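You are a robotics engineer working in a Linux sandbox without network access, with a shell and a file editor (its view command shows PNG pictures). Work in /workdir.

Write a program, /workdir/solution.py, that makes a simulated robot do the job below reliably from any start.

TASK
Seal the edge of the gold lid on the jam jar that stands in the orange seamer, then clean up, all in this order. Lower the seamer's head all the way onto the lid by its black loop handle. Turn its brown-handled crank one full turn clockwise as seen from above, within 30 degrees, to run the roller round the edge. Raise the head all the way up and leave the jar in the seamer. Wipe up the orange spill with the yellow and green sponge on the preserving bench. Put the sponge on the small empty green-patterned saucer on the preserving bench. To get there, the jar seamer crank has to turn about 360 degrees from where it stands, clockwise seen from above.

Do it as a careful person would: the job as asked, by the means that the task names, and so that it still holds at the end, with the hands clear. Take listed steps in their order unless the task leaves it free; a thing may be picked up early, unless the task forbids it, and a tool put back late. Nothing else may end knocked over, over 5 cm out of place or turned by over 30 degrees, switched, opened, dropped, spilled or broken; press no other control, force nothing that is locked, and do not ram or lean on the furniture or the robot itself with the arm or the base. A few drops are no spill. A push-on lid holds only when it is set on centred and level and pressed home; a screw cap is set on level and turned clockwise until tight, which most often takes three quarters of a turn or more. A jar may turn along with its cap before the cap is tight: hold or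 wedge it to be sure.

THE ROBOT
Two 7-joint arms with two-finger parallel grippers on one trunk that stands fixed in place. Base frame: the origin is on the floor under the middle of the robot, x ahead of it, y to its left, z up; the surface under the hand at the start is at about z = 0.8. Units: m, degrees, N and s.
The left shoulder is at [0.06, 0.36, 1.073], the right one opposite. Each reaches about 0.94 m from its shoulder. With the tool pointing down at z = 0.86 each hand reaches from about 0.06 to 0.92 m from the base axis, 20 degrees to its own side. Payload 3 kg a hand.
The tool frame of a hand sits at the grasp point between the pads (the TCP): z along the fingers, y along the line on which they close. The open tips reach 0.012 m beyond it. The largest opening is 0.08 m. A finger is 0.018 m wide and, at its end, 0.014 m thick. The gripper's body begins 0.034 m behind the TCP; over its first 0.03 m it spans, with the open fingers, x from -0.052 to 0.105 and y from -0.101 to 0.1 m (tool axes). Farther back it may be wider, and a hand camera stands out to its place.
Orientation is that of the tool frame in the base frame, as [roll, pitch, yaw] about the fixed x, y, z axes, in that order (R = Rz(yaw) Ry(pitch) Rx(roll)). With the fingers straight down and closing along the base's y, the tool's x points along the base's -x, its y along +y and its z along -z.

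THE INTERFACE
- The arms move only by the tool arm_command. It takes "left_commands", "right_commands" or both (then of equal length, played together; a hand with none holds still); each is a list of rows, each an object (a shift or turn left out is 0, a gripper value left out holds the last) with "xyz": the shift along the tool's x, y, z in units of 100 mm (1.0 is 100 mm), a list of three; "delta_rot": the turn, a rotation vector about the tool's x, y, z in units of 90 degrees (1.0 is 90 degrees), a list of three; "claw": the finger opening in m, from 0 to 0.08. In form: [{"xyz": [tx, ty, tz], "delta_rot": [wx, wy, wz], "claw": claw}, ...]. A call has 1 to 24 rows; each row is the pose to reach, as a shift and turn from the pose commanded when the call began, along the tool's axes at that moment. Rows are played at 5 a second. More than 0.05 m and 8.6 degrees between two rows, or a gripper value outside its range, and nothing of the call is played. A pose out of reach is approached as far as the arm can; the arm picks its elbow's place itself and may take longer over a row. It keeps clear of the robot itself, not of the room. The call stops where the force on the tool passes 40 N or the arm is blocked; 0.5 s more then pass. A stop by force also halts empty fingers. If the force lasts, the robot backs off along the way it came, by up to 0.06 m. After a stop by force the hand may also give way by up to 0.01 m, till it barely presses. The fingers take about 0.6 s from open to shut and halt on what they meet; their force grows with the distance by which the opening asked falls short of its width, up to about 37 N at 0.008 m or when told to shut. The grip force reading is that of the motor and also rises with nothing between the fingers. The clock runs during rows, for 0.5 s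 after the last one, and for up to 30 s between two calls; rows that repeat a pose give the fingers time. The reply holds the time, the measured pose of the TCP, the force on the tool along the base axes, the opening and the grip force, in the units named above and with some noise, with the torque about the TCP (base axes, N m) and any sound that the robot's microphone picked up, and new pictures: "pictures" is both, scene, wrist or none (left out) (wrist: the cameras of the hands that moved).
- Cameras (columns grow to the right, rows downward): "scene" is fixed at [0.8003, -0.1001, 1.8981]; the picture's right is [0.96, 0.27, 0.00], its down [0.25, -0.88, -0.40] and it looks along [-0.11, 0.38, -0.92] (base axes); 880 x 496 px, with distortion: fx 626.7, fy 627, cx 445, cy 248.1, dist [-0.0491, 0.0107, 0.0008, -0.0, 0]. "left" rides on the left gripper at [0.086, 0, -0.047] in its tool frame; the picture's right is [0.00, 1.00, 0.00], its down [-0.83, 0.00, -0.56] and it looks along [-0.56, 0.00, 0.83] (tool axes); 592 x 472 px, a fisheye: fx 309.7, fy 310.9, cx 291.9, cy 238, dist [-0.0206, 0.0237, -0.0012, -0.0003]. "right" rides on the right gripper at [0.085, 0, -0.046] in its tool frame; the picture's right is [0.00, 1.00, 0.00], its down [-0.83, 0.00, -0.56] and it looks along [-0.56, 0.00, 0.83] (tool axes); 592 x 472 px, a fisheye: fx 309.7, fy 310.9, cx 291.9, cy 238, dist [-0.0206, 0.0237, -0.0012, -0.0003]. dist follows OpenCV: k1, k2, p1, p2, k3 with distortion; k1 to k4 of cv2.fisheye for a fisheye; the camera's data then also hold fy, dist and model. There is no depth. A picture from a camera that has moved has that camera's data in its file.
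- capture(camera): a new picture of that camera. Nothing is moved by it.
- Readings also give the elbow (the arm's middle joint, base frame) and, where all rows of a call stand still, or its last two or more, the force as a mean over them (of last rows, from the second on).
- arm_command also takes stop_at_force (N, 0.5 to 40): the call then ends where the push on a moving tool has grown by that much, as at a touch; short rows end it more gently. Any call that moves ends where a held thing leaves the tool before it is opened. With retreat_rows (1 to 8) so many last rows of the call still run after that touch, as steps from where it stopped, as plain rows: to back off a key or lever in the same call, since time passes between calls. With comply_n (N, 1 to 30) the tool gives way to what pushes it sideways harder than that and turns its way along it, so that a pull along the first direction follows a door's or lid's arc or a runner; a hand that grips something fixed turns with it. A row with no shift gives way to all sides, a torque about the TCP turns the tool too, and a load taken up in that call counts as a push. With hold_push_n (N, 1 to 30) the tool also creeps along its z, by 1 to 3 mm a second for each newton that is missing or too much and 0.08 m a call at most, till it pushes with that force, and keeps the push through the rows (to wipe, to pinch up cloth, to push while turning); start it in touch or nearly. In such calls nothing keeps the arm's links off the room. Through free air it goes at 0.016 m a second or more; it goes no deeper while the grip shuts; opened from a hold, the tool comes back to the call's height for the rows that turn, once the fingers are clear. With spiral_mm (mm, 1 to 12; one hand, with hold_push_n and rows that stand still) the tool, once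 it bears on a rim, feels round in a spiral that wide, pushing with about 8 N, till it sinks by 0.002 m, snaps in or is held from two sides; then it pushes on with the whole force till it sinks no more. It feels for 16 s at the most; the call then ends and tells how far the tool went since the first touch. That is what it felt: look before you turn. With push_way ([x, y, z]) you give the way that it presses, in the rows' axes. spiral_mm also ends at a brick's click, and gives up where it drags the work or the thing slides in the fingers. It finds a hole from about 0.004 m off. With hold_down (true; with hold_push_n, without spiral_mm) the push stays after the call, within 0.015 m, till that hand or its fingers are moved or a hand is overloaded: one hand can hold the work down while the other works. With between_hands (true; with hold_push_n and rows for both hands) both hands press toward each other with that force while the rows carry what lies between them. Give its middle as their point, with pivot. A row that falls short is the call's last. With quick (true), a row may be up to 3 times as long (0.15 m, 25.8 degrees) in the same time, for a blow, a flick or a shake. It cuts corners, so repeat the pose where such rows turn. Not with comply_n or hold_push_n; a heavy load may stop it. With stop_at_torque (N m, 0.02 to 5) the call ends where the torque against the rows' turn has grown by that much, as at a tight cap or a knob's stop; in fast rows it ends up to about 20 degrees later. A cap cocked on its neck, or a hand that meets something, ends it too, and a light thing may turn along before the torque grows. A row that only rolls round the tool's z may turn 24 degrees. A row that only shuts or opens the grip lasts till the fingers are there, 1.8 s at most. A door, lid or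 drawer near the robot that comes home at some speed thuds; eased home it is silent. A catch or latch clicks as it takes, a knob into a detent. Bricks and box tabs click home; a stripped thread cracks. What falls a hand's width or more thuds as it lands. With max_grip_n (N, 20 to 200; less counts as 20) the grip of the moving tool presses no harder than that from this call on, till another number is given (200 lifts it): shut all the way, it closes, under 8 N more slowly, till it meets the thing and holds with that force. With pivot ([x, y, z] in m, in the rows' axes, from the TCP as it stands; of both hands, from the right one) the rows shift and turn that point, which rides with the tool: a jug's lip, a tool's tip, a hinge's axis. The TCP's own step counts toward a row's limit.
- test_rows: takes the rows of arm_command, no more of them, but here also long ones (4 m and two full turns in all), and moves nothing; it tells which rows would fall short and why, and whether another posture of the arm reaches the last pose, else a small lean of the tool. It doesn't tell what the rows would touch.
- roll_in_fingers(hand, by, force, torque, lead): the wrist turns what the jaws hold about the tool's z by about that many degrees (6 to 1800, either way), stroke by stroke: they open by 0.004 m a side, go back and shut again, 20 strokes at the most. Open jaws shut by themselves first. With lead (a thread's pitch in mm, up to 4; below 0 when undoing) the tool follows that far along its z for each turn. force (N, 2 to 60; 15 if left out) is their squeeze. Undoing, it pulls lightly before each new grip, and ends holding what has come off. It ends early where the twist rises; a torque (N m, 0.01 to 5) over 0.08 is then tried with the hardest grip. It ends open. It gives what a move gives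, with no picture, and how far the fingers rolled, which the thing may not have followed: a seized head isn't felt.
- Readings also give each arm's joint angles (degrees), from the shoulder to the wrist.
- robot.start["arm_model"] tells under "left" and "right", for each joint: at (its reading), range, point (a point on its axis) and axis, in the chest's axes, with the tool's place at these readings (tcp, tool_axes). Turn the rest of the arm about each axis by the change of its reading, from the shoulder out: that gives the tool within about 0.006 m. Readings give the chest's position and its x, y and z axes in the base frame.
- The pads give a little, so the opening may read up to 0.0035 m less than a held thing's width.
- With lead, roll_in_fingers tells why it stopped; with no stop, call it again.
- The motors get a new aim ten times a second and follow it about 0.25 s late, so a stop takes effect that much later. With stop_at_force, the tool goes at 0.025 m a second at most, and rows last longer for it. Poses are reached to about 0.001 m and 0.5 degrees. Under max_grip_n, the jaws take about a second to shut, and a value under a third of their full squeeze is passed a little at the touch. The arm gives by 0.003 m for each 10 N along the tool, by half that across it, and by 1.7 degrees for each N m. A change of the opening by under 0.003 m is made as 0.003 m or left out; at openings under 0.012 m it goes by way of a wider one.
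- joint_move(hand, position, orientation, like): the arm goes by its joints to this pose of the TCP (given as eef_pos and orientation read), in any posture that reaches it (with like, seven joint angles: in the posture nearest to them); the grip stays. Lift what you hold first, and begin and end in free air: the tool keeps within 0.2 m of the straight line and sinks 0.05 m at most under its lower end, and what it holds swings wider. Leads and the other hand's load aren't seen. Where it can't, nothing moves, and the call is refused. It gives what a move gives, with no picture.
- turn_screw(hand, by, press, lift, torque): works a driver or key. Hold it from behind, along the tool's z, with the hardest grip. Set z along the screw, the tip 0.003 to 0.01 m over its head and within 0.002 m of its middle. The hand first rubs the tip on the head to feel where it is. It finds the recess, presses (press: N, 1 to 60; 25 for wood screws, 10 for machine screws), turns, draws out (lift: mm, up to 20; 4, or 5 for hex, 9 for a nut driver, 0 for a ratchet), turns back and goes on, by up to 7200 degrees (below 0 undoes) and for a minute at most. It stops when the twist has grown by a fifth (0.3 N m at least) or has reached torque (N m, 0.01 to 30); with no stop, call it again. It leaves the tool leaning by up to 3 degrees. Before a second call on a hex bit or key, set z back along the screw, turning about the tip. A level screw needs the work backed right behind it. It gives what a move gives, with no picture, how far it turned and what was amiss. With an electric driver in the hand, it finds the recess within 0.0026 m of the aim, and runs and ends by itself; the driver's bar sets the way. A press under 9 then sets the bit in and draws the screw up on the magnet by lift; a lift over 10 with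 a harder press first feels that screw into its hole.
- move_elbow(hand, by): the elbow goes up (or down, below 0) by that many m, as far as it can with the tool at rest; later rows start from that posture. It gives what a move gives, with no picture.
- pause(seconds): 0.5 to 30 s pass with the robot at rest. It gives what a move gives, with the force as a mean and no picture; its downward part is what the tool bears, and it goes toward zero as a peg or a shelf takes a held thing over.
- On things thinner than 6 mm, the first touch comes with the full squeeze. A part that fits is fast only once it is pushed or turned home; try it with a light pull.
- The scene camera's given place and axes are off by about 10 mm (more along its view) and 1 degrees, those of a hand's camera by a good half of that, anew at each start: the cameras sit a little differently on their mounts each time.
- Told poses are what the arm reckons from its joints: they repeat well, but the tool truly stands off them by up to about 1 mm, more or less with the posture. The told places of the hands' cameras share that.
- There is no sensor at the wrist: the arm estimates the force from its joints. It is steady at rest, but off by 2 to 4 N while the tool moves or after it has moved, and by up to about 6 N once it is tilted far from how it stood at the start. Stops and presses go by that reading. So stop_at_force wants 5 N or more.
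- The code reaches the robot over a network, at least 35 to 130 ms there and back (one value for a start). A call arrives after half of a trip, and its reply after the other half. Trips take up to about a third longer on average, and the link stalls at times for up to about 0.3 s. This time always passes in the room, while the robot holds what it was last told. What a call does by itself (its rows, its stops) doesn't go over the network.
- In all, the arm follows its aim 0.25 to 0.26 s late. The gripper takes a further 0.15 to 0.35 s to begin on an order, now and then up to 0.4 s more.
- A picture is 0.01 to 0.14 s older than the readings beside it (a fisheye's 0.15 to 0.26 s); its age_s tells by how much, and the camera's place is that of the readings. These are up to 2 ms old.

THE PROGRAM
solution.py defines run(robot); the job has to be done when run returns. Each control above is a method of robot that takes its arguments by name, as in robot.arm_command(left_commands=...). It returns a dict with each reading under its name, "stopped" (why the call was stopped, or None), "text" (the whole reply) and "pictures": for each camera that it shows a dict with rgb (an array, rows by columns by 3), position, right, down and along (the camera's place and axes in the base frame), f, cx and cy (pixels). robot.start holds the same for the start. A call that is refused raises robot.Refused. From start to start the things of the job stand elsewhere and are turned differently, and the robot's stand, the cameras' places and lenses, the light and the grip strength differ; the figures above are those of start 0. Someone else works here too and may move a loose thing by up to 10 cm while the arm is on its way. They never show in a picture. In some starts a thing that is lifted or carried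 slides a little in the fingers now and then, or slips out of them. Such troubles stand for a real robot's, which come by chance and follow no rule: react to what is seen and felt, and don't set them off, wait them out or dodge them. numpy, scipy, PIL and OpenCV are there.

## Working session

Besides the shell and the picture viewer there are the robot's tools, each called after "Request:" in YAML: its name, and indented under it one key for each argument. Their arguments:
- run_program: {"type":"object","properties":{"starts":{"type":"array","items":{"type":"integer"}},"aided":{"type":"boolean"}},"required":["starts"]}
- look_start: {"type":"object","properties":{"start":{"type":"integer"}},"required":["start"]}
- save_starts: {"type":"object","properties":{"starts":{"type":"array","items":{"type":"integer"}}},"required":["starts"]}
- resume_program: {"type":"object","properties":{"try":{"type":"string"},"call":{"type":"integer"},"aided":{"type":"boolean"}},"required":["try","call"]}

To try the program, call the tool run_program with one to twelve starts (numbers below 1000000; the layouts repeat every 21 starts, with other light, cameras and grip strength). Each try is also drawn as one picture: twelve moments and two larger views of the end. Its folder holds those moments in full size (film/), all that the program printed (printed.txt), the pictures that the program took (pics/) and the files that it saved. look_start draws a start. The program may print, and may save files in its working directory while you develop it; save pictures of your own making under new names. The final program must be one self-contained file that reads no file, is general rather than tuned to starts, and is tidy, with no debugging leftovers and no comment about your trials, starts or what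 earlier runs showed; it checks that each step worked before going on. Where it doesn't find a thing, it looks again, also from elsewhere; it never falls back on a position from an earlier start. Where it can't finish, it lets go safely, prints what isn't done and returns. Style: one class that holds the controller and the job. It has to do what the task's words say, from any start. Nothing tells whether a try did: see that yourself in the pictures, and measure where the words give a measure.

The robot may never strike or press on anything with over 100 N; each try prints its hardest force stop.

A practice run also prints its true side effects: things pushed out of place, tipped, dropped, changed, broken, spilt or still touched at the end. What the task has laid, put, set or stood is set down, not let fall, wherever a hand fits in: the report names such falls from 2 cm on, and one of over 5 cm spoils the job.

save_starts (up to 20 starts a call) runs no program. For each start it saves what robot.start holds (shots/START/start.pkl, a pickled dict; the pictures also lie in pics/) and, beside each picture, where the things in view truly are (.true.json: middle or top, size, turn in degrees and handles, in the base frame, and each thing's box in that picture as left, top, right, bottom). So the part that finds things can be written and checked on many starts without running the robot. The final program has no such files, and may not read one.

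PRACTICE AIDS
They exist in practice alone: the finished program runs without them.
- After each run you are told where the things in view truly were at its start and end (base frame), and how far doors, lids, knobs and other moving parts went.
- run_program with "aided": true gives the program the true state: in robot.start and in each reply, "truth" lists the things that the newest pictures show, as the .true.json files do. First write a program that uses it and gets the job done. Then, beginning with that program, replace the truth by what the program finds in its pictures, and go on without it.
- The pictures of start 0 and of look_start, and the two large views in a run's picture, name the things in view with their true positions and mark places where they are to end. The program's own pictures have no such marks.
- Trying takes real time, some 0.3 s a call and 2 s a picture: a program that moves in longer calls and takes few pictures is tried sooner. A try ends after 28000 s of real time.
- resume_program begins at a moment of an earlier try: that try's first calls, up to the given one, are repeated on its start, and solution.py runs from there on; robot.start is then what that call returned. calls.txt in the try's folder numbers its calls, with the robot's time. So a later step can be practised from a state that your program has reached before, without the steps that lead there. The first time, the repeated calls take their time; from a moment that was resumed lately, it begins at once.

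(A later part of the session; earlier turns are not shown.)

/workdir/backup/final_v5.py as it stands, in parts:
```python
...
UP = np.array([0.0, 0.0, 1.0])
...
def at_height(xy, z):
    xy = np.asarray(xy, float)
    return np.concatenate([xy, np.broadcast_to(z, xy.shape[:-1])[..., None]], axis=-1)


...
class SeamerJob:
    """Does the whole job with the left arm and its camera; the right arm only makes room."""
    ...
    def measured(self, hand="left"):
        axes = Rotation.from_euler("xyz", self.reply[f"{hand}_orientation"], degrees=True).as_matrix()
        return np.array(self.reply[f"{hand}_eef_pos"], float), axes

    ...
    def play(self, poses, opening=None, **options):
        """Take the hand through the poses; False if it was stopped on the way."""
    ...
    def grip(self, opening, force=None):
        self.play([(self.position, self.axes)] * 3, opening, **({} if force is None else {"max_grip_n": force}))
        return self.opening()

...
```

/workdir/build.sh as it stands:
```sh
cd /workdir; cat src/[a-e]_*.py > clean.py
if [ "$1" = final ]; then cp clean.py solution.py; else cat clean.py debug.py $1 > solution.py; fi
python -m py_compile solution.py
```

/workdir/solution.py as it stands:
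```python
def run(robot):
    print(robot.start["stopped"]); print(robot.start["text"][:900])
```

Request:
resume_program:
  try: "024_start153"
  call: 25

```text
start 153: the program ran to its end; ended at 46 s after 0 calls; force stops 0; side effects: seamer head is still touched; spare sponge was laid on the spill, not wiped over it; picture: runs/025_start153/film.png
truly, at the start (base frame, m): jar seamer head middle [0.94, 0.297, 1.027], slid to 0.04 (shut 0.0, open 0.106); jar seamer crank middle [0.847, 0.283, 1.099], turned to 0.0 degrees (shut 0.0, open 360.0); sponge middle [0.559, 0.333, 0.816]; saucer middle [0.65, 0.06, 0.809], turned 0.0 degrees; fruit dryer dial middle [0.721, -0.35, 1.078], turned to 0.0 degrees (shut 0.0, open 180.0); fruit dryer door middle [0.724, -0.256, 0.925], turned to 0.0 degrees (shut 0.0, open 115.0)
truly, at the end (base frame, m): jar seamer head middle [0.94, 0.297, 0.963], slid to 0.1042 (shut 0.0, open 0.106); jar seamer crank middle [0.847, 0.283, 1.035], turned to 0.0 degrees (shut 0.0, open 360.0); sponge middle [0.559, 0.333, 0.816]; saucer middle [0.65, 0.06, 0.809], turned 0.0 degrees; canning lid middle [0.91, 0.29, 0.93], turned 0.0 degrees; open apricot jam jar middle [0.91, 0.29, 0.873], turned 0.0 degrees; tomato press crank middle [0.91, 0.584, 0.963], turned to -0.0 degrees (shut 0.0, open 360.0); open apricot jam jar middle [0.63, 0.44, 0.853], turned -90.0 degrees; open apricot jam jar middle [0.95, 0.02, 0.853], turned 0.0 degrees; canning lid middle [0.85, 0.03, 0.803], turned 0.0 degrees; enamel jug middle [0.893, 0.73, 0.863], turned 150.0 degrees; fruit dryer dial middle [0.721, -0.35, 1.078], turned to 0.0 degrees (shut 0.0, open 180.0)
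truly, parts that move: jar seamer head slides from 0 (shut) to 106 (open) mm: 40 at the start, 40 to 104.2 on the way, 104.2 at the end; jar seamer crank turns from 0 (shut) to 360 (open) degrees: 0 at the start, 0 to 0 on the way, 0 at the end; fruit dryer dial turns from 0 (shut) to 180 (open) degrees: 0 at the start, 0 to 0 on the way, 0 at the end; fruit dryer door turns from 0 (shut) to 115 (open) degrees: 0 at the start, 0 to 0 on the way, 0 at the end; tomato press crank turns from 0 (shut) to 360 (open) degrees: -0 at the start, -0 to -0 on the way, -0 at the end
stopped in row 2 (left hand): the force on the tool changed by as much as was asked; the commanded pose now lies on the row's line, as far along as the tool got
t: 46.4
left_eef_pos: [0.9358, 0.3617, 0.975]
left_orientation: [113.8, -1.0, 54.4]
left_ft_force: [-1.7, 0.0, 2.8]
left_torque: [0.2, -0.25, 0.1]
left_width: 0.0206
left_grasp_force: 30.2
left_joint angles: [-8.3, 54.4, 9.1, 64.5, 82.1, 30.9, -196.9]
left_elbow: [0.363, 0.3911, 1.1912]
right_eef_pos: [0.3998, -0.3301, 1.2997]
right_orientation: [180.0, -0.1, 180.0]
right_ft_force: [-1.8, -0.8, -1.6]
right_torque: [0.12, -0.16, -0.04]
right_width: 0.0801
right_grasp_force: 0.1
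right_joint angles: [21.1, -36.5, -10.1, 118.6, -6.1, 97.6, 12.1]
right_elbow: [-0.0491, -0.418, 1.3749]
left joints allow a turn about the tool's z of: [10.0, -310.0]
chest position: [-0.0003, 0.0002, 1.073]
chest axes: [[1.0, 0.0, 0.0001], [0.0, 1.0, 0.0], [-0.0001, 0.0, 1.0]]
stopped in row 2 (left hand): the force on the tool changed by as much as was asked; the commanded pose now lies on the row's line, as far
```

```bash
cd /workdir && grep -h "stopped in\|\['" runs/*/log.txt | grep -v "changed by as much" | grep -o "^[0-9]* [^ ]* \|\['[a-zA-Z].*" | paste - - | sed 's/^[0-9]* //; s/[0-9.]\+/N/g' | cut -c1-200 | sort | uniq -c | sort -rn | head -30; python - <<'E'
import glob
for d in ['runs/024_start153','runs/024_start159','runs/019_start118']:
    L=[l.split() for l in open('/workdir/'+d+'/calls.txt')]
    t=[float(l[1]) for l in L]
    print(d[-3:],' '.join(f"{l[0]}{l[3][0]}:{b-a:.1f}" for l,a,b in list(zip(L[1:],t,t[1:]))[30:]))
E
```

```text
      6 move<sweep<survey 	['stops so far: N, the hardest at N N']
      5 wipe 	['stops so far: N, the hardest at N N']
      5 pull_head_up<slide_head<raise_head 	['stops so far: N, the hardest at N N']
      4 move<sweep<glide<wipe 	['stops so far: N, the hardest at N N']
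      3 playN<wind<g<windN<turn_crank 	['left hand out of reach, approached as far as the arm can: row N (row N: joint N, N at its end (N is at the sho']
      2 playN<move<wind<g<windN<turn_crank 	['left hand out of reach, approached as far as the arm can: row N (row N: joint N, N at its end (N is at the sho']
      2 move<sweep<wipe 	['stops so far: N, the hardest at N N']
      2 move<sweep<glide<grasp_sponge<pick_sponge 	['stops so far: N, the hardest at N N']
      2 move<slide_head<raise_head 	['stops so far: N, the hardest at N N']
      2 feel<grasp_sponge<pick_sponge 	['stops so far: N, the hardest at N N']
      1 playN<wind<g<windN<turn_crank 	['left hand out of reach, approached as far as the arm can: row N (row N: joint N, N, N at its end (N is at the ']
      1 playN<move<wind<g<windN<turn_crank 	['left hand out of reach, approached as far as the arm can: row N (row N: joint N, N, N at its end (N is at the ']
      1 playN<move<sweep<survey<surveyN 	['heard: thud, thud, thud']
      1 playN<move<look_from<look_from_front<turn_crank 	['left hand out of reach, approached as far as the arm can: row N (row N: joint N, N at its end (N is at the sho']
      1 move<sweep<release_sponge 	['stops so far: N, the hardest at N N']
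      1 move<sweep<grasp_sponge<pick_sponge 	['stops so far: N, the hardest at N N']
      1 move<sweep<glide<survey 	['stops so far: N, the hardest at N N']
      1 move<sweep<glide<put_on_saucer 	['stops so far: N, the hardest at N N']
      1 move<face_loop<slide_head<raise_head 	['stops so far: N, the hardest at N N']
      1 move<face_bench 	['stops so far: N, the hardest at N N']
      1 grip<slide_head<raise_head 	['stops so far: N, the hardest at N N']
      1 grip<slide_head<raise_head 	['stops so far: N, the hardest at N N', 'stopped in row N (left hand): the force on the tool passed its limit at N N (the readings are from after the ']
      1 grip<release_sponge 	['stops so far: N, the hardest at N N']
      1 grip<grasp_sponge<pick_sponge 	['stops so far: N, the hardest at N N']
      1 face_bench 	['stops so far: N, the hardest at N N']
153 32a:3.6 33a:3.5 34a:1.4 35a:2.2 36a:2.1 37a:2.0 38a:1.8 39a:2.3 40a:2.0 41a:2.0 42a:1.9 43a:2.2 44a:2.0 45a:2.3 46a:1.8 47a:2.3 48a:2.0 49a:2.4 50a:1.9 51a:2.2 52a:2.0 53a:2.1 54a:1.8 55a:2.4 56a:2.0 57a:2.1 58a:2.0 59a:2.4 60a:2.1 61a:2.0 62a:1.8 63a:2.3 64a:2.1 65a:2.1 66a:1.9 67a:2.6 68a:2.0 69a:2.3 70a:1.8 71a:2.5 72a:2.1 73a:2.0 74a:1.9 75a:2.2 76a:2.0 77a:2.1 78a:1.9 79a:2.2 80a:2.0 81a:1.9 82a:1.9 83a:2.3 84a:2.0 85a:2.1 86a:1.8 87a:2.2 88a:2.1 89a:2.0 90a:1.9 91a:2.2 92a:2.0 93a:2.1 94a:2.0 95a:2.3 96a:2.0 97a:2.0 98a:1.9 99a:2.2 100a:2.0 101a:2.5 102a:1.8 103a:2.5 104a:2.1 105a:2.0 106a:1.6 107a:2.3 108a:2.0 109a:2.1 110a:1.2 111a:1.8 112a:1.7 113p:1.1 114c:0.2 115a:2.0 116p:1.1 117c:0.1 118a:3.5 119a:3.0 120p:1.1 121c:0.2 122a:2.5 123a:2.0 124a:1.2 125a:4.8 126a:1.1 127a:1.0 128a:1.0 129a:1.1 130a:2.3 131a:1.6 132a:1.0 133a:1.3 134p:1.1 135c:0.1 136a:1.9 137a:3.0 138j:3.9 139a:1.2 140p:1.2 141c:0.1 142a:3.4 143p:1.1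 144c:0.2 145a:3.8 146p:1.2 147c:0.1 148a:4.3 149a:4.1 150p:1.1 151c:0.1 152a:4.0 153p:1.2 154c:0.1 155a:2.9 156a:3.8 157a:1.2 158a:2.1 159a:2.7 160a:1.2 161a:3.3 162a:3.2 163a:1.2 164a:3.3 165a:3.2 166a:1.3 167a:1.0 168a:1.6 169p:1.2 170c:0.1 171a:4.9 172p:1.1 173c:0.2 174a:2.1 175a:1.6 176a:1.8 177a:2.4 178a:2.7 179p:1.1 180c:0.1 181a:3.5 182p:1.1 183c:0.3 184a:3.7 185p:1.2 186c:0.1
159 32a:3.5 33a:3.4 34a:1.3 35a:2.7 36a:1.9 37a:2.0 38a:1.8 39a:2.4 40a:2.0 41a:2.0 42a:1.8 43a:2.5 44a:2.0 45a:2.0 46a:1.7 47a:2.4 48a:2.2 49a:1.9 50a:1.8 51a:2.7 52a:2.0 53a:2.0 54a:1.7 55a:2.4 56a:1.9 57a:2.0 58a:1.7 59a:2.4 60a:1.9 61a:2.0 62a:1.8 63a:2.7 64a:2.0 65a:1.8 66a:1.7 67a:2.6 68a:1.9 69a:2.2 70a:1.8 71a:2.3 72a:2.0 73a:2.0 74a:1.7 75a:2.4 76a:1.9 77a:2.0 78a:1.8 79a:2.5 80a:2.0 81a:1.9 82a:1.8 83a:2.4 84a:1.9 85a:1.8 86a:1.8 87a:2.3 88a:2.0 89a:2.4 90a:1.7 91a:2.4 92a:1.9 93a:2.0 94a:1.8 95a:2.5 96a:2.0 97a:2.0 98a:1.7 99a:2.4 100a:1.9 101a:2.2 102a:1.8 103a:2.3 104a:2.0 105a:1.9 106a:1.6 107a:2.3 108a:2.0 109a:1.8 110a:1.1 111a:1.8 112a:1.6 113p:1.0 114c:0.1 115a:1.9 116p:1.1 117c:0.0 118a:3.4 119a:2.2 120p:1.1 121c:0.0 122a:1.6 123a:2.0 124a:2.1 125a:4.8 126a:0.9 127a:1.0 128a:0.9 129a:1.0 130a:1.6 131a:1.5 132a:1.2 133p:1.1 134c:0.1 135a:1.8 136a:3.1 137a:0.9 138j:3.8 139a:1.1 140p:1.1 141c:0.1 142a:3.0 143p:1.2 144c:0.1 145a:3.3 146p:1.1 147c:0.1 148a:4.2 149a:2.1 150p:1.1 151c:0.1 152a:3.9 153p:1.1 154c:0.0 155a:2.9 156a:3.9 157a:1.2 158a:2.0 159a:2.6 160a:1.1 161a:2.9 162a:2.7 163a:1.0 164a:2.7 165a:2.8 166a:1.2 167a:0.9 168a:1.7 169p:1.1 170c:0.0 171a:2.2 172p:1.1 173c:0.0 174a:2.1 175a:2.1 176a:1.8 177a:2.1 178a:2.6 179p:1.1 180c:0.0 181a:3.3 182p:1.0 183c:0.1 184a:3.4 185p:1.1 186c:0.1
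118 32a:3.4 33a:1.3 34a:2.2 35a:2.0 36a:2.1 37a:1.7 38a:2.7 39a:2.0 40a:2.0 41a:1.8 42a:2.3 43a:2.0 44a:1.9 45a:1.8 46a:2.6 47a:2.0 48a:2.0 49a:1.9 50a:2.8 51a:2.0 52a:2.0 53a:1.9 54a:2.3 55a:2.2 56a:2.4 57a:2.5 58a:2.4 59a:1.9 60a:2.7 61a:1.8 62a:2.1 63a:2.0 64a:2.0 65a:1.7 66a:2.4 67a:1.9 68a:2.2 69a:1.9 70a:2.7 71a:1.9 72a:2.0 73a:1.7 74a:2.2 75a:2.0 76a:2.1 77a:1.9 78a:2.7 79a:1.9 80a:2.0 81a:1.7 82a:2.8 83a:1.9 84a:2.0 85a:1.9 86a:2.9 87a:1.9 88a:2.0 89a:1.8 90a:2.8 91a:2.0 92a:2.0 93a:1.7 94a:2.7 95a:1.9 96a:2.0 97a:1.8 98a:2.6 99a:2.0 100a:1.9 101a:1.8 102a:2.6 103a:2.0 104a:2.0 105a:1.5 106a:2.7 107a:1.9 108a:2.0 109a:1.1 110a:1.9 111a:1.6 112p:1.0 113c:0.1 114a:1.6 115p:1.1 116c:0.1 117a:3.4 118a:2.7 119p:1.0 120c:0.1 121a:1.6 122a:1.9 123a:2.2 124a:4.9 125a:0.9 126a:1.0 127a:0.9 128a:1.0 129a:2.4 130a:1.6 131a:1.1 132p:1.1 133c:0.0 134a:1.8 135a:3.0 136j:1.0 137a:1.2 138p:1.0 139c:0.1 140a:3.5 141p:1.0 142c:0.1 143a:3.6 144p:1.1 145c:0.0 146a:4.9 147a:3.5 148p:1.1 149c:0.0 150a:6.4 151a:2.6 152a:1.0 153a:1.7 154a:4.2 155a:4.1 156a:4.2 157p:1.0 158c:0.1 159a:1.0 160a:3.9 161p:1.1 162c:0.0 163a:2.9 164a:4.3 165a:1.2 166a:2.1 167a:1.6 168a:2.6 169a:3.0 170a:1.1 171a:1.2 172a:2.3 173a:1.8 174a:1.7 175a:4.8 176a:2.5 177p:1.1 178c:0.0 179a:3.6 180p:1.1 181c:0.0 182a:3.9 183p:1.0 184c:0.1 185a:4.3 186a:2.1 187p:1.1 188c:0.0 189a:4.0 190p:1.0 191c:0.1 192a:2.9 193a:3.9 194a:1.2 195a:4.6 196p:1.0 197c:0.1 198a:2.4 199a:2.0 200a:1.8 201a:2.1 202a:2.6 203p:1.0 204c:0.1 205a:3.6 206p:1.0 207c:0.1 208a:3.8 209p:1.0 210c:0.0 211a:4.4 212a:2.9 213p:1.1 214c:0.0 215a:3.7 216p:1.0 217c:0.1 218a:2.8 219a:4.0 220a:1.2 221a:3.7 222a:2.7 223a:1.5 224a:1.6 225a:0.7 226a:1.6 227a:1.5 228a:1.2 229a:1.0 230a:1.3 231p:1.0 232c:0.1 233a:4.1 234p:1.0 235c:0.1 236a:2.5 237a:1.9 238a:1.8 239a:2.2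 240a:2.5 241p:1.1 242c:0.0 243a:3.7 244p:1.1 245c:0.1 246a:3.8 247p:1.0 248c:0.1
```

```bash
cd /workdir && f=$(grep -l "passed its limit" runs/*/log.txt); echo $f; for g in $f; do grep -B12 -A12 "passed its limit" $g | cut -c1-260; done; echo; grep -h "grip<slide_head<raise_head" runs/02[123]_*/log.txt | grep -v "w 0.04" | cut -c1-140;  grep -h "grip<slide_head<lower_head" runs/02[123]_*/log.txt | grep -v "w 0.04" | cut -c1-140
```

```text
runs/018_start38/log.txt
111 move<look_from<look_from_front<turn_crank t 201.5 p [0.7106, 0.3427, 1.1692] F [-0.2, 0.7, 0.7] w 0.0498 e [0.14, 0.35, 1.39] q [-41, -1, 46, 128, 30, -2, -208] [0.1042, 359.0] 
113 PIC w08 look<look_from<look_from_front<turn_crank [('spo', [0.555, 0.345, 0.816]), ('sau', [0.65, 0.06, 0.809])]
   = fit_head ((0.171), (0.6493492))
114 move<look_from<see_crank<turn_crank t 204.6 p [0.7108, 0.2519, 1.1487] F [0.4, 1.5, 1.8] w 0.0498 e [0.15, 0.36, 1.39] q [-41, 3, 48, 120, -64, 15, -109] [0.1042, 359.0] 
116 PIC w09 look<look_from<see_crank<turn_crank [('spo', [0.555, 0.345, 0.816]), ('sau', [0.65, 0.06, 0.809])]
   = fit_knob ((-2.0), (0.83847946))
117 move<slide_head<raise_head t 209.2 p [0.7404, 0.4324, 1.1487] F [-0.6, -0.5, 1.9] w 0.045 e [0.16, 0.47, 1.36] q [-78, 20, 74, 122, -7, 0, -118] [0.1042, 359.0] 
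118 move<face_loop<slide_head<raise_head t 211.3 p [0.8616, 0.4147, 1.0121] F [-1.0, -0.3, 1.0] w 0.045 e [0.28, 0.58, 1.16] q [-59, 70, 70, 94, -18, 8, -145] [0.1042, 359.0] 
120 PIC w10 look<face_loop<slide_head<raise_head [('spo', [0.555, 0.345, 0.816]), ('sau', [0.65, 0.06, 0.809])]
   = fit_head ((0.17200000000000001), (0.432671))
121 move<slide_head<raise_head t 214.0 p [0.9097, 0.3813, 0.9854] F [-1.2, -0.3, 1.7] w 0.045 e [0.33, 0.54, 1.12] q [-47, 75, 67, 80, -18, 10, -145] [0.1042, 359.0] 
122 feel<slide_head<raise_head t 215.9 p [0.9352, 0.3629, 0.9708] F [-1.5, 0.3, 1.4] w 0.045 e [0.35, 0.51, 1.1] q [-40, 78, 66, 70, -18, 12, -146] [0.1042, 359.0] 
123 grip<slide_head<raise_head t 216.9 p [0.9362, 0.3618, 0.975] F [-2.2, 0.3, -0.1] w 0.021 e [0.35, 0.51, 1.1] q [-40, 78, 67, 70, -18, 12, -146] [0.1041, 359.0] ['stops so far: 1, the hardest at 40 N', 'stopped in row 1 (left hand): the force on the tool pa
124 pull_head_up<slide_head<raise_head t 221.7 p [0.9363, 0.3615, 1.0756] F [-6.2, -1.1, -22.4] w 0.0213 e [0.34, 0.5, 1.16] q [-41, 69, 67, 70, -17, 17, -140] [0.0036, 359.0] ['stops so far: 1, the hardest at 40 N']
125 pull_head_up<slide_head<raise_head t 222.6 p [0.9362, 0.3615, 1.0775] F [-6.5, -0.6, -23.8] w 0.0213 e [0.34, 0.5, 1.16] q [-41, 69, 67, 70, -17, 18, -140] [0.0015, 359.0] ['stops so far: 1, the hardest at 40 N']
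126 pull_head_up<slide_head<raise_head t 223.6 p [0.9361, 0.3616, 1.0789] F [-6.4, -0.5, -23.4] w 0.0213 e [0.34, 0.5, 1.16] q [-41, 69, 67, 70, -17, 18, -140] [0.0002, 359.0] ['stops so far: 1, the hardest at 40 N']
127 pull_head_up<slide_head<raise_head t 224.5 p [0.9361, 0.3616, 1.0791] F [-5.7, -0.4, -26.1] w 0.0213 e [0.34, 0.5, 1.16] q [-41, 69, 67, 70, -17, 18, -139] [-0.0, 359.0] ['stops so far: 1, the hardest at 40 N']
128 pull_head_up<slide_head<raise_head t 225.5 p [0.9361, 0.3616, 1.0791] F [-6.1, -0.5, -26.3] w 0.0213 e [0.34, 0.5, 1.16] q [-41, 69, 67, 70, -17, 18, -139] [-0.0, 359.0] ['stops so far: 1, the hardest at 40 N']
129 grip<slide_head<raise_head t 227.9 p [0.9354, 0.3617, 1.0799] F [-1.1, -0.9, 0.9] w 0.0447 e [0.34, 0.51, 1.16] q [-41, 69, 68, 70, -17, 18, -140] [0.0, 359.0] ['stops so far: 1, the hardest at 40 N']
130 move<slide_head<raise_head t 229.5 p [0.8921, 0.3937, 1.1052] F [-1.0, -0.6, 1.6] w 0.0447 e [0.3, 0.55, 1.19] q [-53, 63, 71, 84, -16, 16, -137] [0.0, 359.0] ['stops so far: 1, the hardest at 40 N']
131 move<face_loop<slide_head<raise_head t 230.7 p [0.8617, 0.4148, 1.1216] F [-1.3, -1.2, 0.5] w 0.0447 e [0.27, 0.57, 1.21] q [-60, 60, 74, 92, -16, 15, -137] [0.0, 359.0] ['stops so far: 1, the hardest at 40 N']
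133 PIC w11 look<face_loop<slide_head<raise_head [('spo', [0.555, 0.345, 0.816]), ('sau', [0.65, 0.06, 0.809])]
   = fit_head ((0.27700000000000014), (0.47818533))
134 move<slide_head<raise_head t 233.6 p [0.7213, 0.4411, 1.1511] F [-0.5, -1.1, 1.8] w 0.0447 e [0.14, 0.48, 1.37] q [-89, 21, 83, 124, -12, 4, -113] [0.0, 359.0] ['stops so far: 1, the hardest at 40 N']
135 move<face_bench t 236.7 p [0.6305, 0.4511, 1.1213] F [0.0, -0.7, 0.8] w 0.0795 e [0.15, 0.43, 1.38] q [-80, 13, 76, 106, -13, 72, -90] [0.0, 359.0] ['stops so far: 1, the hardest at 40 N']

123 grip<slide_head<raise_head t 243.1 p [0.8841, 0.3606, 0.9752] F [-1.8, -3.5, -1.0] w 0.0202 e [0.33, 0.46, 1.23] q [-31, 50, 41, 83, 70,
123 grip<slide_head<raise_head t 230.7 p [0.9345, 0.3632, 0.9757] F [2.3, -3.4, 1.5] w 0.0208 e [0.35, 0.51, 1.09] q [-42, 81, 70, 70, -28, 
123 grip<slide_head<raise_head t 239.2 p [0.8861, 0.31, 0.973] F [-0.5, -0.3, 2.5] w 0.0198 e [0.34, 0.31, 1.24] q [16, 45, -22, 82, 110, 40
124 grip<slide_head<raise_head t 238.5 p [0.887, 0.3627, 0.9752] F [-1.5, 0.7, 2.2] w 0.0212 e [0.33, 0.45, 1.23] q [-28, 50, 37, 82, 72, 18
123 grip<slide_head<raise_head t 238.3 p [0.8865, 0.3122, 0.9752] F [2.3, -0.4, 1.3] w 0.0212 e [0.34, 0.31, 1.24] q [16, 45, -21, 82, 109, 
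123 grip<slide_head<raise_head t 243.6 p [0.8853, 0.3112, 0.9745] F [-0.7, 3.5, 3.4] w 0.0206 e [0.34, 0.31, 1.24] q [16, 45, -21, 82, 109, 
123 grip<slide_head<raise_head t 236.5 p [0.884, 0.3126, 0.976] F [1.9, -0.7, 1.8] w 0.0205 e [0.33, 0.31, 1.24] q [17, 45, -23, 83, 110, 40
123 grip<slide_head<raise_head t 228.8 p [0.9344, 0.3605, 0.9748] F [1.1, 0.4, 0.2] w 0.02 e [0.35, 0.51, 1.1] q [-41, 78, 67, 71, -19, 12, 
123 grip<slide_head<raise_head t 241.9 p [0.9343, 0.3641, 0.976] F [4.2, 0.1, 1.9] w 0.0205 e [0.35, 0.51, 1.09] q [-42, 81, 69, 70, -26, 12
123 grip<slide_head<raise_head t 237.7 p [0.9367, 0.3614, 0.9749] F [1.3, -1.6, 1.7] w 0.0206 e [0.35, 0.5, 1.12] q [-38, 75, 63, 70, -4, 12
124 grip<slide_head<raise_head t 243.5 p [0.9325, 0.3618, 0.9748] F [-3.7, 1.4, -3.2] w 0.0196 e [0.35, 0.52, 1.09] q [-42, 81, 70, 71, -29,
123 grip<slide_head<raise_head t 234.4 p [0.8844, 0.3107, 0.9747] F [-1.0, -1.9, -1.5] w 0.0197 e [0.33, 0.31, 1.24] q [17, 45, -22, 82, 110
158 play2<grip<slide_head<raise_head t 294.4 p [0.9349, 0.3641, 0.9773] F [-0.8, -1.8, 5.2] w 0.0208 e [0.37, 0.28, 1.15] q [-152, -69, 120,
23 grip<slide_head<lower_head t 41.6 p [0.8838, 0.3607, 1.0389] F [-6.0, -0.4, -2.6] w 0.0202 e [0.32, 0.34, 1.27] q [11, 39, -20, 83, 100, 
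23 grip<slide_head<lower_head t 42.3 p [0.934, 0.3637, 1.0387] F [-2.2, -1.4, -0.3] w 0.0208 e [0.35, 0.4, 1.22] q [-11, 49, 13, 66, 71, 30,
23 grip<slide_head<lower_head t 41.1 p [0.8851, 0.3103, 1.0375] F [-3.4, 0.0, 0.1] w 0.0194 e [0.32, 0.31, 1.27] q [18, 40, -24, 83, 104, 40
23 grip<slide_head<lower_head t 40.6 p [0.8872, 0.3614, 1.0387] F [-2.0, 0.6, -1.3] w 0.0206 e [0.32, 0.33, 1.26] q [15, 41, -25, 82, 102, 4
23 grip<slide_head<lower_head t 40.8 p [0.8851, 0.3119, 1.0389] F [-1.6, -1.6, 0.0] w 0.0205 e [0.32, 0.32, 1.27] q [13, 39, -16, 82, 100, 3
23 grip<slide_head<lower_head t 40.4 p [0.8848, 0.3111, 1.0384] F [-1.5, 4.0, 1.9] w 0.0204 e [0.32, 0.3, 1.27] q [20, 41, -27, 83, 105, 41,
23 grip<slide_head<lower_head t 40.8 p [0.8835, 0.3118, 1.0388] F [1.7, -0.5, -1.0] w 0.0201 e [0.32, 0.31, 1.27] q [17, 39, -22, 83, 103, 3
23 grip<slide_head<lower_head t 43.0 p [0.9339, 0.3608, 1.0375] F [-1.5, 0.2, -1.9] w 0.0196 e [0.35, 0.4, 1.22] q [-13, 50, 17, 67, 69, 28,
23 grip<slide_head<lower_head t 41.4 p [0.9341, 0.3629, 1.0392] F [-1.0, -0.3, -0.6] w 0.0205 e [0.35, 0.39, 1.22] q [-9, 49, 10, 66, 75, 31
23 grip<slide_head<lower_head t 41.6 p [0.9354, 0.3607, 1.0381] F [-2.4, -0.6, -1.3] w 0.02 e [0.35, 0.38, 1.22] q [-5, 49, 4, 65, 79, 33, -
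23 grip<slide_head<lower_head t 42.1 p [0.9334, 0.3613, 1.0377] F [-1.0, 2.0, -2.1] w 0.0196 e [0.35, 0.4, 1.22] q [-13, 49, 17, 67, 69, 28,
23 grip<slide_head<lower_head t 40.0 p [0.8839, 0.3119, 1.0385] F [-0.4, -1.1, -1.3] w 0.0202 e [0.32, 0.31, 1.27] q [18, 40, -23, 83, 103, 
23 play2<grip<slide_head<lower_head t 42.3 p [0.9341, 0.3629, 1.0377] F [-4.7, -0.3, 3.0] w 0.0206 e [0.35, 0.4, 1.22] q [-11, 49, 14, 66, 7
```

Request:
resume_program:
  try: "024_start153"
  call: 124

```text
start 153: the program ran to its end; ended at 242 s after 0 calls; force stops 1, the hardest at 40 N; side effects: seamer head is still touched; spare sponge was laid on the spill, not wiped over it; picture: runs/026_start153/film.png
truly, at the start (base frame, m): jar seamer head middle [0.94, 0.297, 1.027], slid to 0.04 (shut 0.0, open 0.106); jar seamer crank middle [0.847, 0.283, 1.099], turned to 0.0 degrees (shut 0.0, open 360.0); sponge middle [0.559, 0.333, 0.816]; saucer middle [0.65, 0.06, 0.809], turned 0.0 degrees; fruit dryer dial middle [0.721, -0.35, 1.078], turned to 0.0 degrees (shut 0.0, open 180.0); fruit dryer door middle [0.724, -0.256, 0.925], turned to 0.0 degrees (shut 0.0, open 115.0)
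truly, at the end (base frame, m): jar seamer head middle [0.94, 0.297, 0.963], slid to 0.104 (shut 0.0, open 0.106); jar seamer crank middle [0.847, 0.281, 1.035], turned to 358.4 degrees (shut 0.0, open 360.0); sponge middle [0.559, 0.333, 0.816]; saucer middle [0.65, 0.06, 0.809], turned 0.0 degrees; canning lid middle [0.91, 0.29, 0.93], turned 0.0 degrees; open apricot jam jar middle [0.91, 0.29, 0.873], turned 0.0 degrees; tomato press crank middle [0.91, 0.584, 0.963], turned to -0.0 degrees (shut 0.0, open 360.0); open apricot jam jar middle [0.63, 0.44, 0.853], turned -90.0 degrees; open apricot jam jar middle [0.95, 0.02, 0.853], turned 0.0 degrees; enamel jug middle [0.893, 0.73, 0.863], turned 150.0 degrees; canning lid middle [0.85, 0.03, 0.803], turned 0.0 degrees; fruit dryer dial middle [0.721, -0.35, 1.078], turned to 0.0 degrees (shut 0.0, open 180.0)
truly, parts that move: jar seamer head slides from 0 (shut) to 106 (open) mm: 40 at the start, 40 to 104.2 on the way, 104 at the end; jar seamer crank turns from 0 (shut) to 360 (open) degrees: 0 at the start, -0.6 to 358.4 on the way, 358.4 at the end; fruit dryer dial turns from 0 (shut) to 180 (open) degrees: 0 at the start, 0 to 0 on the way, 0 at the end; fruit dryer door turns from 0 (shut) to 115 (open) degrees: 0 at the start, 0 to 0 on the way, 0 at the end; tomato press crank turns from 0 (shut) to 360 (open) degrees: -0 at the start, -0 to -0 on the way, -0 at the end
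stopped in row 1 (left hand): the force on the tool passed its limit at 40 N (the readings are from after the stop); the commanded pose is now the measured one
t: 241.9
left_eef_pos: [0.9366, 0.3621, 0.9754]
left_orientation: [114.5, -0.6, 54.9]
left_ft_force: [-0.8, 0.8, -1.9]
left_mean force: [-0.14, 0.18, -1.41]
left_torque: [-0.11, -0.76, 0.13]
left_width: 0.0213
left_grasp_force: 30.6
left_joint angles: [-39.3, 76.0, 64.1, 70.7, -10.1, 11.4, -151.6]
left_elbow: [0.351, 0.5019, 1.114]
right_eef_pos: [0.4001, -0.3298, 1.2995]
right_orientation: [180.0, -0.1, 180.0]
right_ft_force: [-0.6, 0.0, -1.4]
right_mean force: [-0.51, -0.05, -1.62]
right_torque: [0.07, -0.02, -0.14]
right_width: 0.0801
right_grasp_force: 0.1
right_joint angles: [20.8, -36.5, -9.9, 118.6, -5.9, 97.6, 12.0]
right_elbow: [-0.05, -0.417, 1.3751]
left joints allow a turn about the tool's z of: [80.0, -310.0]
chest position: [-0.0002, 0.0002, 1.073]
chest axes: [[1.0, 0.0, 0.0], [0.0, 1.0, 0.0], [0.0, 0.0, 1.0]]
stops so far: 1, the hardest at 40 N
stopped in row 1 (left han
```

```bash
cd /workdir && cat backup/final_v5.py > solution.py && cat >> solution.py <<'E'

def run(robot):
    j=SeamerJob(robot)
    def show(tag):
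        r=j.reply; print(tag,r['t'],r['left_eef_pos'],r['left_orientation'],r['left_ft_force'],r['left_width'],r['stopped'],flush=True)
    show('before')
    j.reply=robot.pause(seconds=0.5); show('rest')
    j.play([(j.position,j.axes)]*2); show('held')
    # commanded pose may differ from the measured one
    p0,a0=j.measured()
    for z in (0.975,0.974,0.976,0.973,0.972,0.977,0.971):
        j.position,j.axes=j.measured()
        j.play([(at_height(p0[:2],z),a0)]*2); show(f'at {z}')
        j.grip(0.0,30); show('   shut')
        j.grip(0.045)
E
```

```text
(no output)
```

Request:
resume_program:
  try: "024_start153"
  call: 123

```text
start 153: the program ran to its end; ended at 275 s after 23 calls; force stops 0; side effects: spare sponge was laid on the spill, not wiped over it; picture: runs/027_start153/film.png
truly, at the start (base frame, m): jar seamer head middle [0.94, 0.297, 1.027], slid to 0.04 (shut 0.0, open 0.106); jar seamer crank middle [0.847, 0.283, 1.099], turned to 0.0 degrees (shut 0.0, open 360.0); sponge middle [0.559, 0.333, 0.816]; saucer middle [0.65, 0.06, 0.809], turned 0.0 degrees; fruit dryer dial middle [0.721, -0.35, 1.078], turned to 0.0 degrees (shut 0.0, open 180.0); fruit dryer door middle [0.724, -0.256, 0.925], turned to 0.0 degrees (shut 0.0, open 115.0)
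truly, at the end (base frame, m): jar seamer head middle [0.94, 0.297, 0.963], slid to 0.1041 (shut 0.0, open 0.106); jar seamer crank middle [0.847, 0.281, 1.035], turned to 358.4 degrees (shut 0.0, open 360.0); sponge middle [0.559, 0.333, 0.816]; saucer middle [0.65, 0.06, 0.809], turned 0.0 degrees; canning lid middle [0.91, 0.29, 0.93], turned 0.0 degrees; open apricot jam jar middle [0.91, 0.29, 0.873], turned 0.0 degrees; tomato press crank middle [0.91, 0.584, 0.963], turned to -0.0 degrees (shut 0.0, open 360.0); open apricot jam jar middle [0.63, 0.44, 0.853], turned -90.0 degrees; open apricot jam jar middle [0.95, 0.02, 0.853], turned 0.0 degrees; canning lid middle [0.85, 0.03, 0.803], turned 0.0 degrees; enamel jug middle [0.893, 0.73, 0.863], turned 150.0 degrees; fruit dryer dial middle [0.721, -0.35, 1.078], turned to 0.0 degrees (shut 0.0, open 180.0)
truly, parts that move: jar seamer head slides from 0 (shut) to 106 (open) mm: 40 at the start, 40 to 104.2 on the way, 104.1 at the end; jar seamer crank turns from 0 (shut) to 360 (open) degrees: 0 at the start, -0.6 to 358.4 on the way, 358.4 at the end; fruit dryer dial turns from 0 (shut) to 180 (open) degrees: 0 at the start, 0 to 0 on the way, 0 at the end; fruit dryer door turns from 0 (shut) to 115 (open) degrees: 0 at the start, 0 to 0 on the way, 0 at the end; tomato press crank turns from 0 (shut) to 360 (open) degrees: -0 at the start, -0 to -0 on the way, -0 at the end
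before 240.7 [0.9363, 0.3622, 0.974] [115.0, 0.0, 55.2] [-0.2, 0.0, -1.5] 0.0449 None
rest 241.9 [0.9362, 0.3622, 0.9742] [115.0, 0.0, 55.2] [-0.1, 0.1, -1.5] 0.0449 None
held 242.9 [0.9362, 0.3622, 0.9742] [115.0, 0.0, 55.2] [-0.1, 0.1, -1.4] 0.0449 None
at 0.975 243.9 [0.9364, 0.3633, 0.9754] [115.0, 0.0, 55.2] [0.0, -0.1, -1.5] 0.0449 None
   shut 245.6 [0.9363, 0.3631, 0.9758] [114.5, -0.6, 54.9] [-0.5, -0.1, 0.4] 0.0214 None
at 0.974 248.0 [0.9359, 0.3622, 0.9747] [115.3, 0.1, 55.4] [0.7, 0.3, -1.2] 0.0445 None
   shut 249.8 [0.936, 0.3615, 0.9753] [114.8, -0.5, 55.1] [0.3, -0.5, 1.2] 0.0213 None
at 0.976 252.3 [0.9363, 0.3625, 0.9761] [115.1, 0.1, 55.1] [-0.5, 0.0, -2.1] 0.0452 None
   shut 254.2 [0.9361, 0.3628, 0.9756] [114.6, -0.7, 54.7] [-2.0, 0.5, -1.8] 0.0213 None
at 0.973 256.6 [0.9368, 0.3615, 0.9732] [114.9, -0.1, 55.2] [-0.6, 0.6, -1.1] 0.0452 None
   shut 258.3 [0.9367, 0.3608, 0.9746] [114.5, -0.9, 54.7] [2.9, -0.9, 1.1] 0.0207 None
at 0.972 261.4 [0.9357, 0.3634, 0.9709] [115.7, 0.9, 55.6] [-1.2, 0.2, -0.6] 0.0454 None
   shut 263.0 [0.9365, 0.3621, 0.9752] [115.0, 0.1, 55.2] [2.1, -1.6, 5.8] 0.0218 None
at 0.977 266.1 [0.936, 0.3637, 0.9728] [115.7, 0.7, 55.4] [-0.6, 0.4, -0.8] 0.0452 None
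   shut 267.7 [0.9367, 0.363, 0.9759] [115.2, 0.1, 55.1] [1.3, -0.1, 4.8] 0.0219 None
at 0.971 270.8 [0.9355, 0.3633, 0.968] [115.9, 0.8, 55.3] [-0.7, 0.4, -0.3] 0.0445 None
   shut 272.5 [0.9368, 0.3601, 0.9742] [115.1, -0.1, 54.7] [3.3, -4.8, 9.3] 0.0209 None
```

```bash
cd /workdir && cat backup/final_v5.py > solution.py && cat >> solution.py <<'E'

def run(robot):
    j=SeamerJob(robot)
    def show(tag):
        r=j.reply; print(tag,r['t'],r['left_eef_pos'],r['left_ft_force'],r['left_width'],r['left_grasp_force'],(r['stopped'] or '')[:70],flush=True)
    for k in range(14):
        j.grip(0.0,30); show('shut')
        j.grip(0.045)
E
```

```text
(no output)
```

Request:
resume_program:
  try: "024_start153"
  call: 123

```text
start 153: the program ran to its end; ended at 286 s after 28 calls; force stops 1, the hardest at 40 N; side effects: spare sponge was laid on the spill, not wiped over it; picture: runs/028_start153/film.png
truly, at the start (base frame, m): jar seamer head middle [0.94, 0.297, 1.027], slid to 0.04 (shut 0.0, open 0.106); jar seamer crank middle [0.847, 0.283, 1.099], turned to 0.0 degrees (shut 0.0, open 360.0); sponge middle [0.559, 0.333, 0.816]; saucer middle [0.65, 0.06, 0.809], turned 0.0 degrees; fruit dryer dial middle [0.721, -0.35, 1.078], turned to 0.0 degrees (shut 0.0, open 180.0); fruit dryer door middle [0.724, -0.256, 0.925], turned to 0.0 degrees (shut 0.0, open 115.0)
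truly, at the end (base frame, m): jar seamer head middle [0.94, 0.297, 0.963], slid to 0.1041 (shut 0.0, open 0.106); jar seamer crank middle [0.847, 0.281, 1.035], turned to 358.4 degrees (shut 0.0, open 360.0); sponge middle [0.559, 0.333, 0.816]; saucer middle [0.65, 0.06, 0.809], turned 0.0 degrees; canning lid middle [0.91, 0.29, 0.93], turned 0.0 degrees; open apricot jam jar middle [0.91, 0.29, 0.873], turned 0.0 degrees; tomato press crank middle [0.91, 0.584, 0.963], turned to -0.0 degrees (shut 0.0, open 360.0); open apricot jam jar middle [0.63, 0.44, 0.853], turned -90.0 degrees; open apricot jam jar middle [0.95, 0.02, 0.853], turned 0.0 degrees; enamel jug middle [0.893, 0.73, 0.863], turned 150.0 degrees; canning lid middle [0.85, 0.03, 0.803], turned 0.0 degrees; fruit dryer dial middle [0.721, -0.35, 1.078], turned to 0.0 degrees (shut 0.0, open 180.0)
truly, parts that move: jar seamer head slides from 0 (shut) to 106 (open) mm: 40 at the start, 40 to 104.2 on the way, 104.1 at the end; jar seamer crank turns from 0 (shut) to 360 (open) degrees: 0 at the start, 0 to 358.4 on the way, 358.4 at the end; fruit dryer dial turns from 0 (shut) to 180 (open) degrees: 0 at the start, 0 to 0 on the way, 0 at the end; fruit dryer door turns from 0 (shut) to 115 (open) degrees: 0 at the start, 0 to 0 on the way, 0 at the end; tomato press crank turns from 0 (shut) to 360 (open) degrees: -0 at the start, -0 to -0 on the way, -0 at the end
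shut 241.9 [0.9365, 0.3622, 0.9755] [-0.8, 0.8, -1.9] 0.0213 29.9 stopped in row 1 (left hand): the force on the tool passed its limit a
shut 245.0 [0.9363, 0.3621, 0.9755] [-1.4, 0.7, -2.0] 0.0213 29.8 
shut 248.2 [0.9362, 0.3621, 0.9754] [-1.2, -0.1, -1.3] 0.0211 29.9 
shut 251.5 [0.936, 0.362, 0.9754] [-1.4, 0.0, -1.4] 0.0211 29.4 
shut 254.8 [0.9364, 0.3623, 0.9754] [-2.3, 0.2, -0.5] 0.0213 30.1 
shut 258.2 [0.9363, 0.3622, 0.9754] [-1.2, -0.5, -0.4] 0.0213 30.0 
shut 261.7 [0.9361, 0.3622, 0.9754] [-1.6, -0.2, -0.4] 0.0211 29.6 
shut 265.1 [0.936, 0.3621, 0.9754] [-1.0, -0.3, -0.4] 0.0211 30.6 
shut 268.3 [0.9367, 0.3625, 0.9755] [-1.6, -0.1, -0.4] 0.0214 29.7 
shut 271.6 [0.9366, 0.3628, 0.9756] [-1.7, 0.4, 0.1] 0.0214 30.6 
shut 274.9 [0.9364, 0.3627, 0.9756] [-1.4, 0.0, -0.4] 0.0214 29.7 
shut 278.1 [0.9364, 0.3627, 0.9753] [-2.5, -0.7, -0.2] 0.0213 30.4 
shut 281.4 [0.9362, 0.3626, 0.9753] [-2.8, 0.5, -0.4] 0.0213 29.9 
shut 284.4 [0.936, 0.3624, 0.9753] [-2.3, 0.3, -0.3] 0.0211 30.7
```

```bash
cd /workdir && cat backup/final_v5.py > solution.py && cat >> solution.py <<'E'

def run(robot):
    j=SeamerJob(robot)
    def show(tag):
        r=j.reply; print(tag,r['left_eef_pos'][2],r['left_ft_force'][2],r['left_width'],r['left_grasp_force'],'STOP' if r['stopped'] else '',end=' | ',flush=True)
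    p0,a0=j.measured()
    j.grip(0.028); show('first near'); j.grip(0.0,30); show('shut'); j.grip(0.045); print()
    for dz in (0,-.0005,-.001,-.0015,-.002,-.0025,-.003,-.004):
        for two in (0,1):
            j.play([(p0+dz*UP,a0)]*3); show(f'dz {dz} two {two}')
            if two: j.grip(0.028); show('near')
            j.grip(0.0,30); show('shut'); j.grip(0.045); print()
E
```

```text
(no output)
```

Request:
resume_program:
  try: "024_start153"
  call: 123

```text
start 153: the program ran to its end; ended at 333 s after 59 calls; force stops 1, the hardest at 40 N; side effects: spare sponge was laid on the spill, not wiped over it; picture: runs/029_start153/film.png
truly, at the start (base frame, m): jar seamer head middle [0.94, 0.297, 1.027], slid to 0.04 (shut 0.0, open 0.106); jar seamer crank middle [0.847, 0.283, 1.099], turned to 0.0 degrees (shut 0.0, open 360.0); sponge middle [0.559, 0.333, 0.816]; saucer middle [0.65, 0.06, 0.809], turned 0.0 degrees; fruit dryer dial middle [0.721, -0.35, 1.078], turned to 0.0 degrees (shut 0.0, open 180.0); fruit dryer door middle [0.724, -0.256, 0.925], turned to 0.0 degrees (shut 0.0, open 115.0)
truly, at the end (base frame, m): jar seamer head middle [0.94, 0.297, 0.963], slid to 0.1041 (shut 0.0, open 0.106); jar seamer crank middle [0.847, 0.281, 1.035], turned to 358.4 degrees (shut 0.0, open 360.0); sponge middle [0.559, 0.333, 0.816]; saucer middle [0.65, 0.06, 0.809], turned 0.0 degrees; canning lid middle [0.91, 0.29, 0.93], turned 0.0 degrees; open apricot jam jar middle [0.91, 0.29, 0.873], turned 0.0 degrees; tomato press crank middle [0.91, 0.584, 0.963], turned to -0.0 degrees (shut 0.0, open 360.0); open apricot jam jar middle [0.63, 0.44, 0.853], turned -90.0 degrees; open apricot jam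 jar middle [0.95, 0.02, 0.853], turned 0.0 degrees; enamel jug middle [0.893, 0.73, 0.863], turned 150.0 degrees; canning lid middle [0.85, 0.03, 0.803], turned 0.0 degrees; fruit dryer dial middle [0.721, -0.35, 1.078], turned to 0.0 degrees (shut 0.0, open 180.0)
truly, parts that move: jar seamer head slides from 0 (shut) to 106 (open) mm: 40 at the start, 40 to 104.2 on the way, 104.1 at the end; jar seamer crank turns from 0 (shut) to 360 (open) degrees: 0 at the start, 0 to 358.4 on the way, 358.4 at the end; fruit dryer dial turns from 0 (shut) to 180 (open) degrees: 0 at the start, 0 to 0 on the way, 0 at the end; fruit dryer door turns from 0 (shut) to 115 (open) degrees: 0 at the start, 0 to 0 on the way, 0 at the end; tomato press crank turns from 0 (shut) to 360 (open) degrees: -0 at the start, -0 to -0 on the way, -0 at the end
first near 0.9742 -1.7 0.0291 0.0  | shut 0.9757 1.1 0.0214 30.2  | 
dz 0 two 0 0.9739 -2.2 0.0454 0.0  | shut 0.9755 0.1 0.0214 30.1  | 
dz 0 two 1 0.974 -1.7 0.0454 0.0  | near 0.974 -1.8 0.0284 0.0  | shut 0.9755 1.5 0.0213 30.1  | 
dz -0.0005 two 0 0.9741 -1.0 0.0452 0.0  | shut 0.9751 1.1 0.0213 29.6  | 
dz -0.0005 two 1 0.9737 -0.9 0.0452 0.0  | near 0.9736 -0.8 0.0282 0.0  | shut 0.9755 1.5 0.0214 30.2  | 
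dz -0.001 two 0 0.9734 -0.4 0.0445 0.1  | shut 0.9752 1.8 0.0214 29.9  | 
dz -0.001 two 1 0.9732 -0.5 0.0454 0.1  | near 0.9732 -0.5 0.0284 0.1  | shut 0.9754 -0.9 0.0216 29.8 STOP | 
dz -0.0015 two 0 0.9722 -0.1 0.0445 0.0  | shut 0.9752 3.6 0.0214 30.0  | 
dz -0.0015 two 1 0.9751 -0.9 0.0451 0.1  | near 0.9752 -0.9 0.0281 0.1  | shut 0.9751 -0.6 0.0211 30.3  | 
dz -0.002 two 0 0.9724 -0.6 0.0451 0.1  | shut 0.9749 3.6 0.0216 30.6  | 
dz -0.002 two 1 0.9748 0.3 0.0447 0.0  | near 0.9749 0.4 0.0277 0.0  | shut 0.9747 0.4 0.0206 30.0  | 
dz -0.0025 two 0 0.9719 -0.6 0.0445 0.1  | shut 0.975 2.6 0.0214 30.1  | 
dz -0.0025 two 1 0.9749 -1.0 0.0445 0.1  | near 0.9749 -1.1 0.0275 0.0  | shut 0.9748 -1.3 0.0204 30.1  | 
dz -0.003 two 0 0.9706 -2.3 0.0454 0.0  | shut 0.9748 2.9 0.0213 30.1  | 
dz -0.003 two 1 0.9747 -2.4 0.0452 0.2  | near 0.9747 -2.4 0.0282 0.0  | shut 0.9746 -2.1 0.0202 30.0  | 
dz -0.004 two 0 0.9702 -0.8 0.0452 0.0  | shut 0.9747 5.7 0.0214 30.3  | 
dz -0.004 two 1 0.9747 -0.7 0.0451 0.1  | near 0.9747 -0.7 0.0281 0.1  | shut 0.9746 -0.9 0.0207 29.6  |
```

```bash
cd /workdir && sh build.sh final && md5sum solution.py backup/final_v5.py && python -c "print([s%21 for s in (21015,49261,163334,252039,420061,630083,840084,945106,11657,190894,360600,700007)])"
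```

```text
ea86d411cbd7bc340a4b3bb64898116d  solution.py
ea86d411cbd7bc340a4b3bb64898116d  backup/final_v5.py
[15, 16, 17, 18, 19, 20, 0, 1, 2, 4, 9, 14]
```

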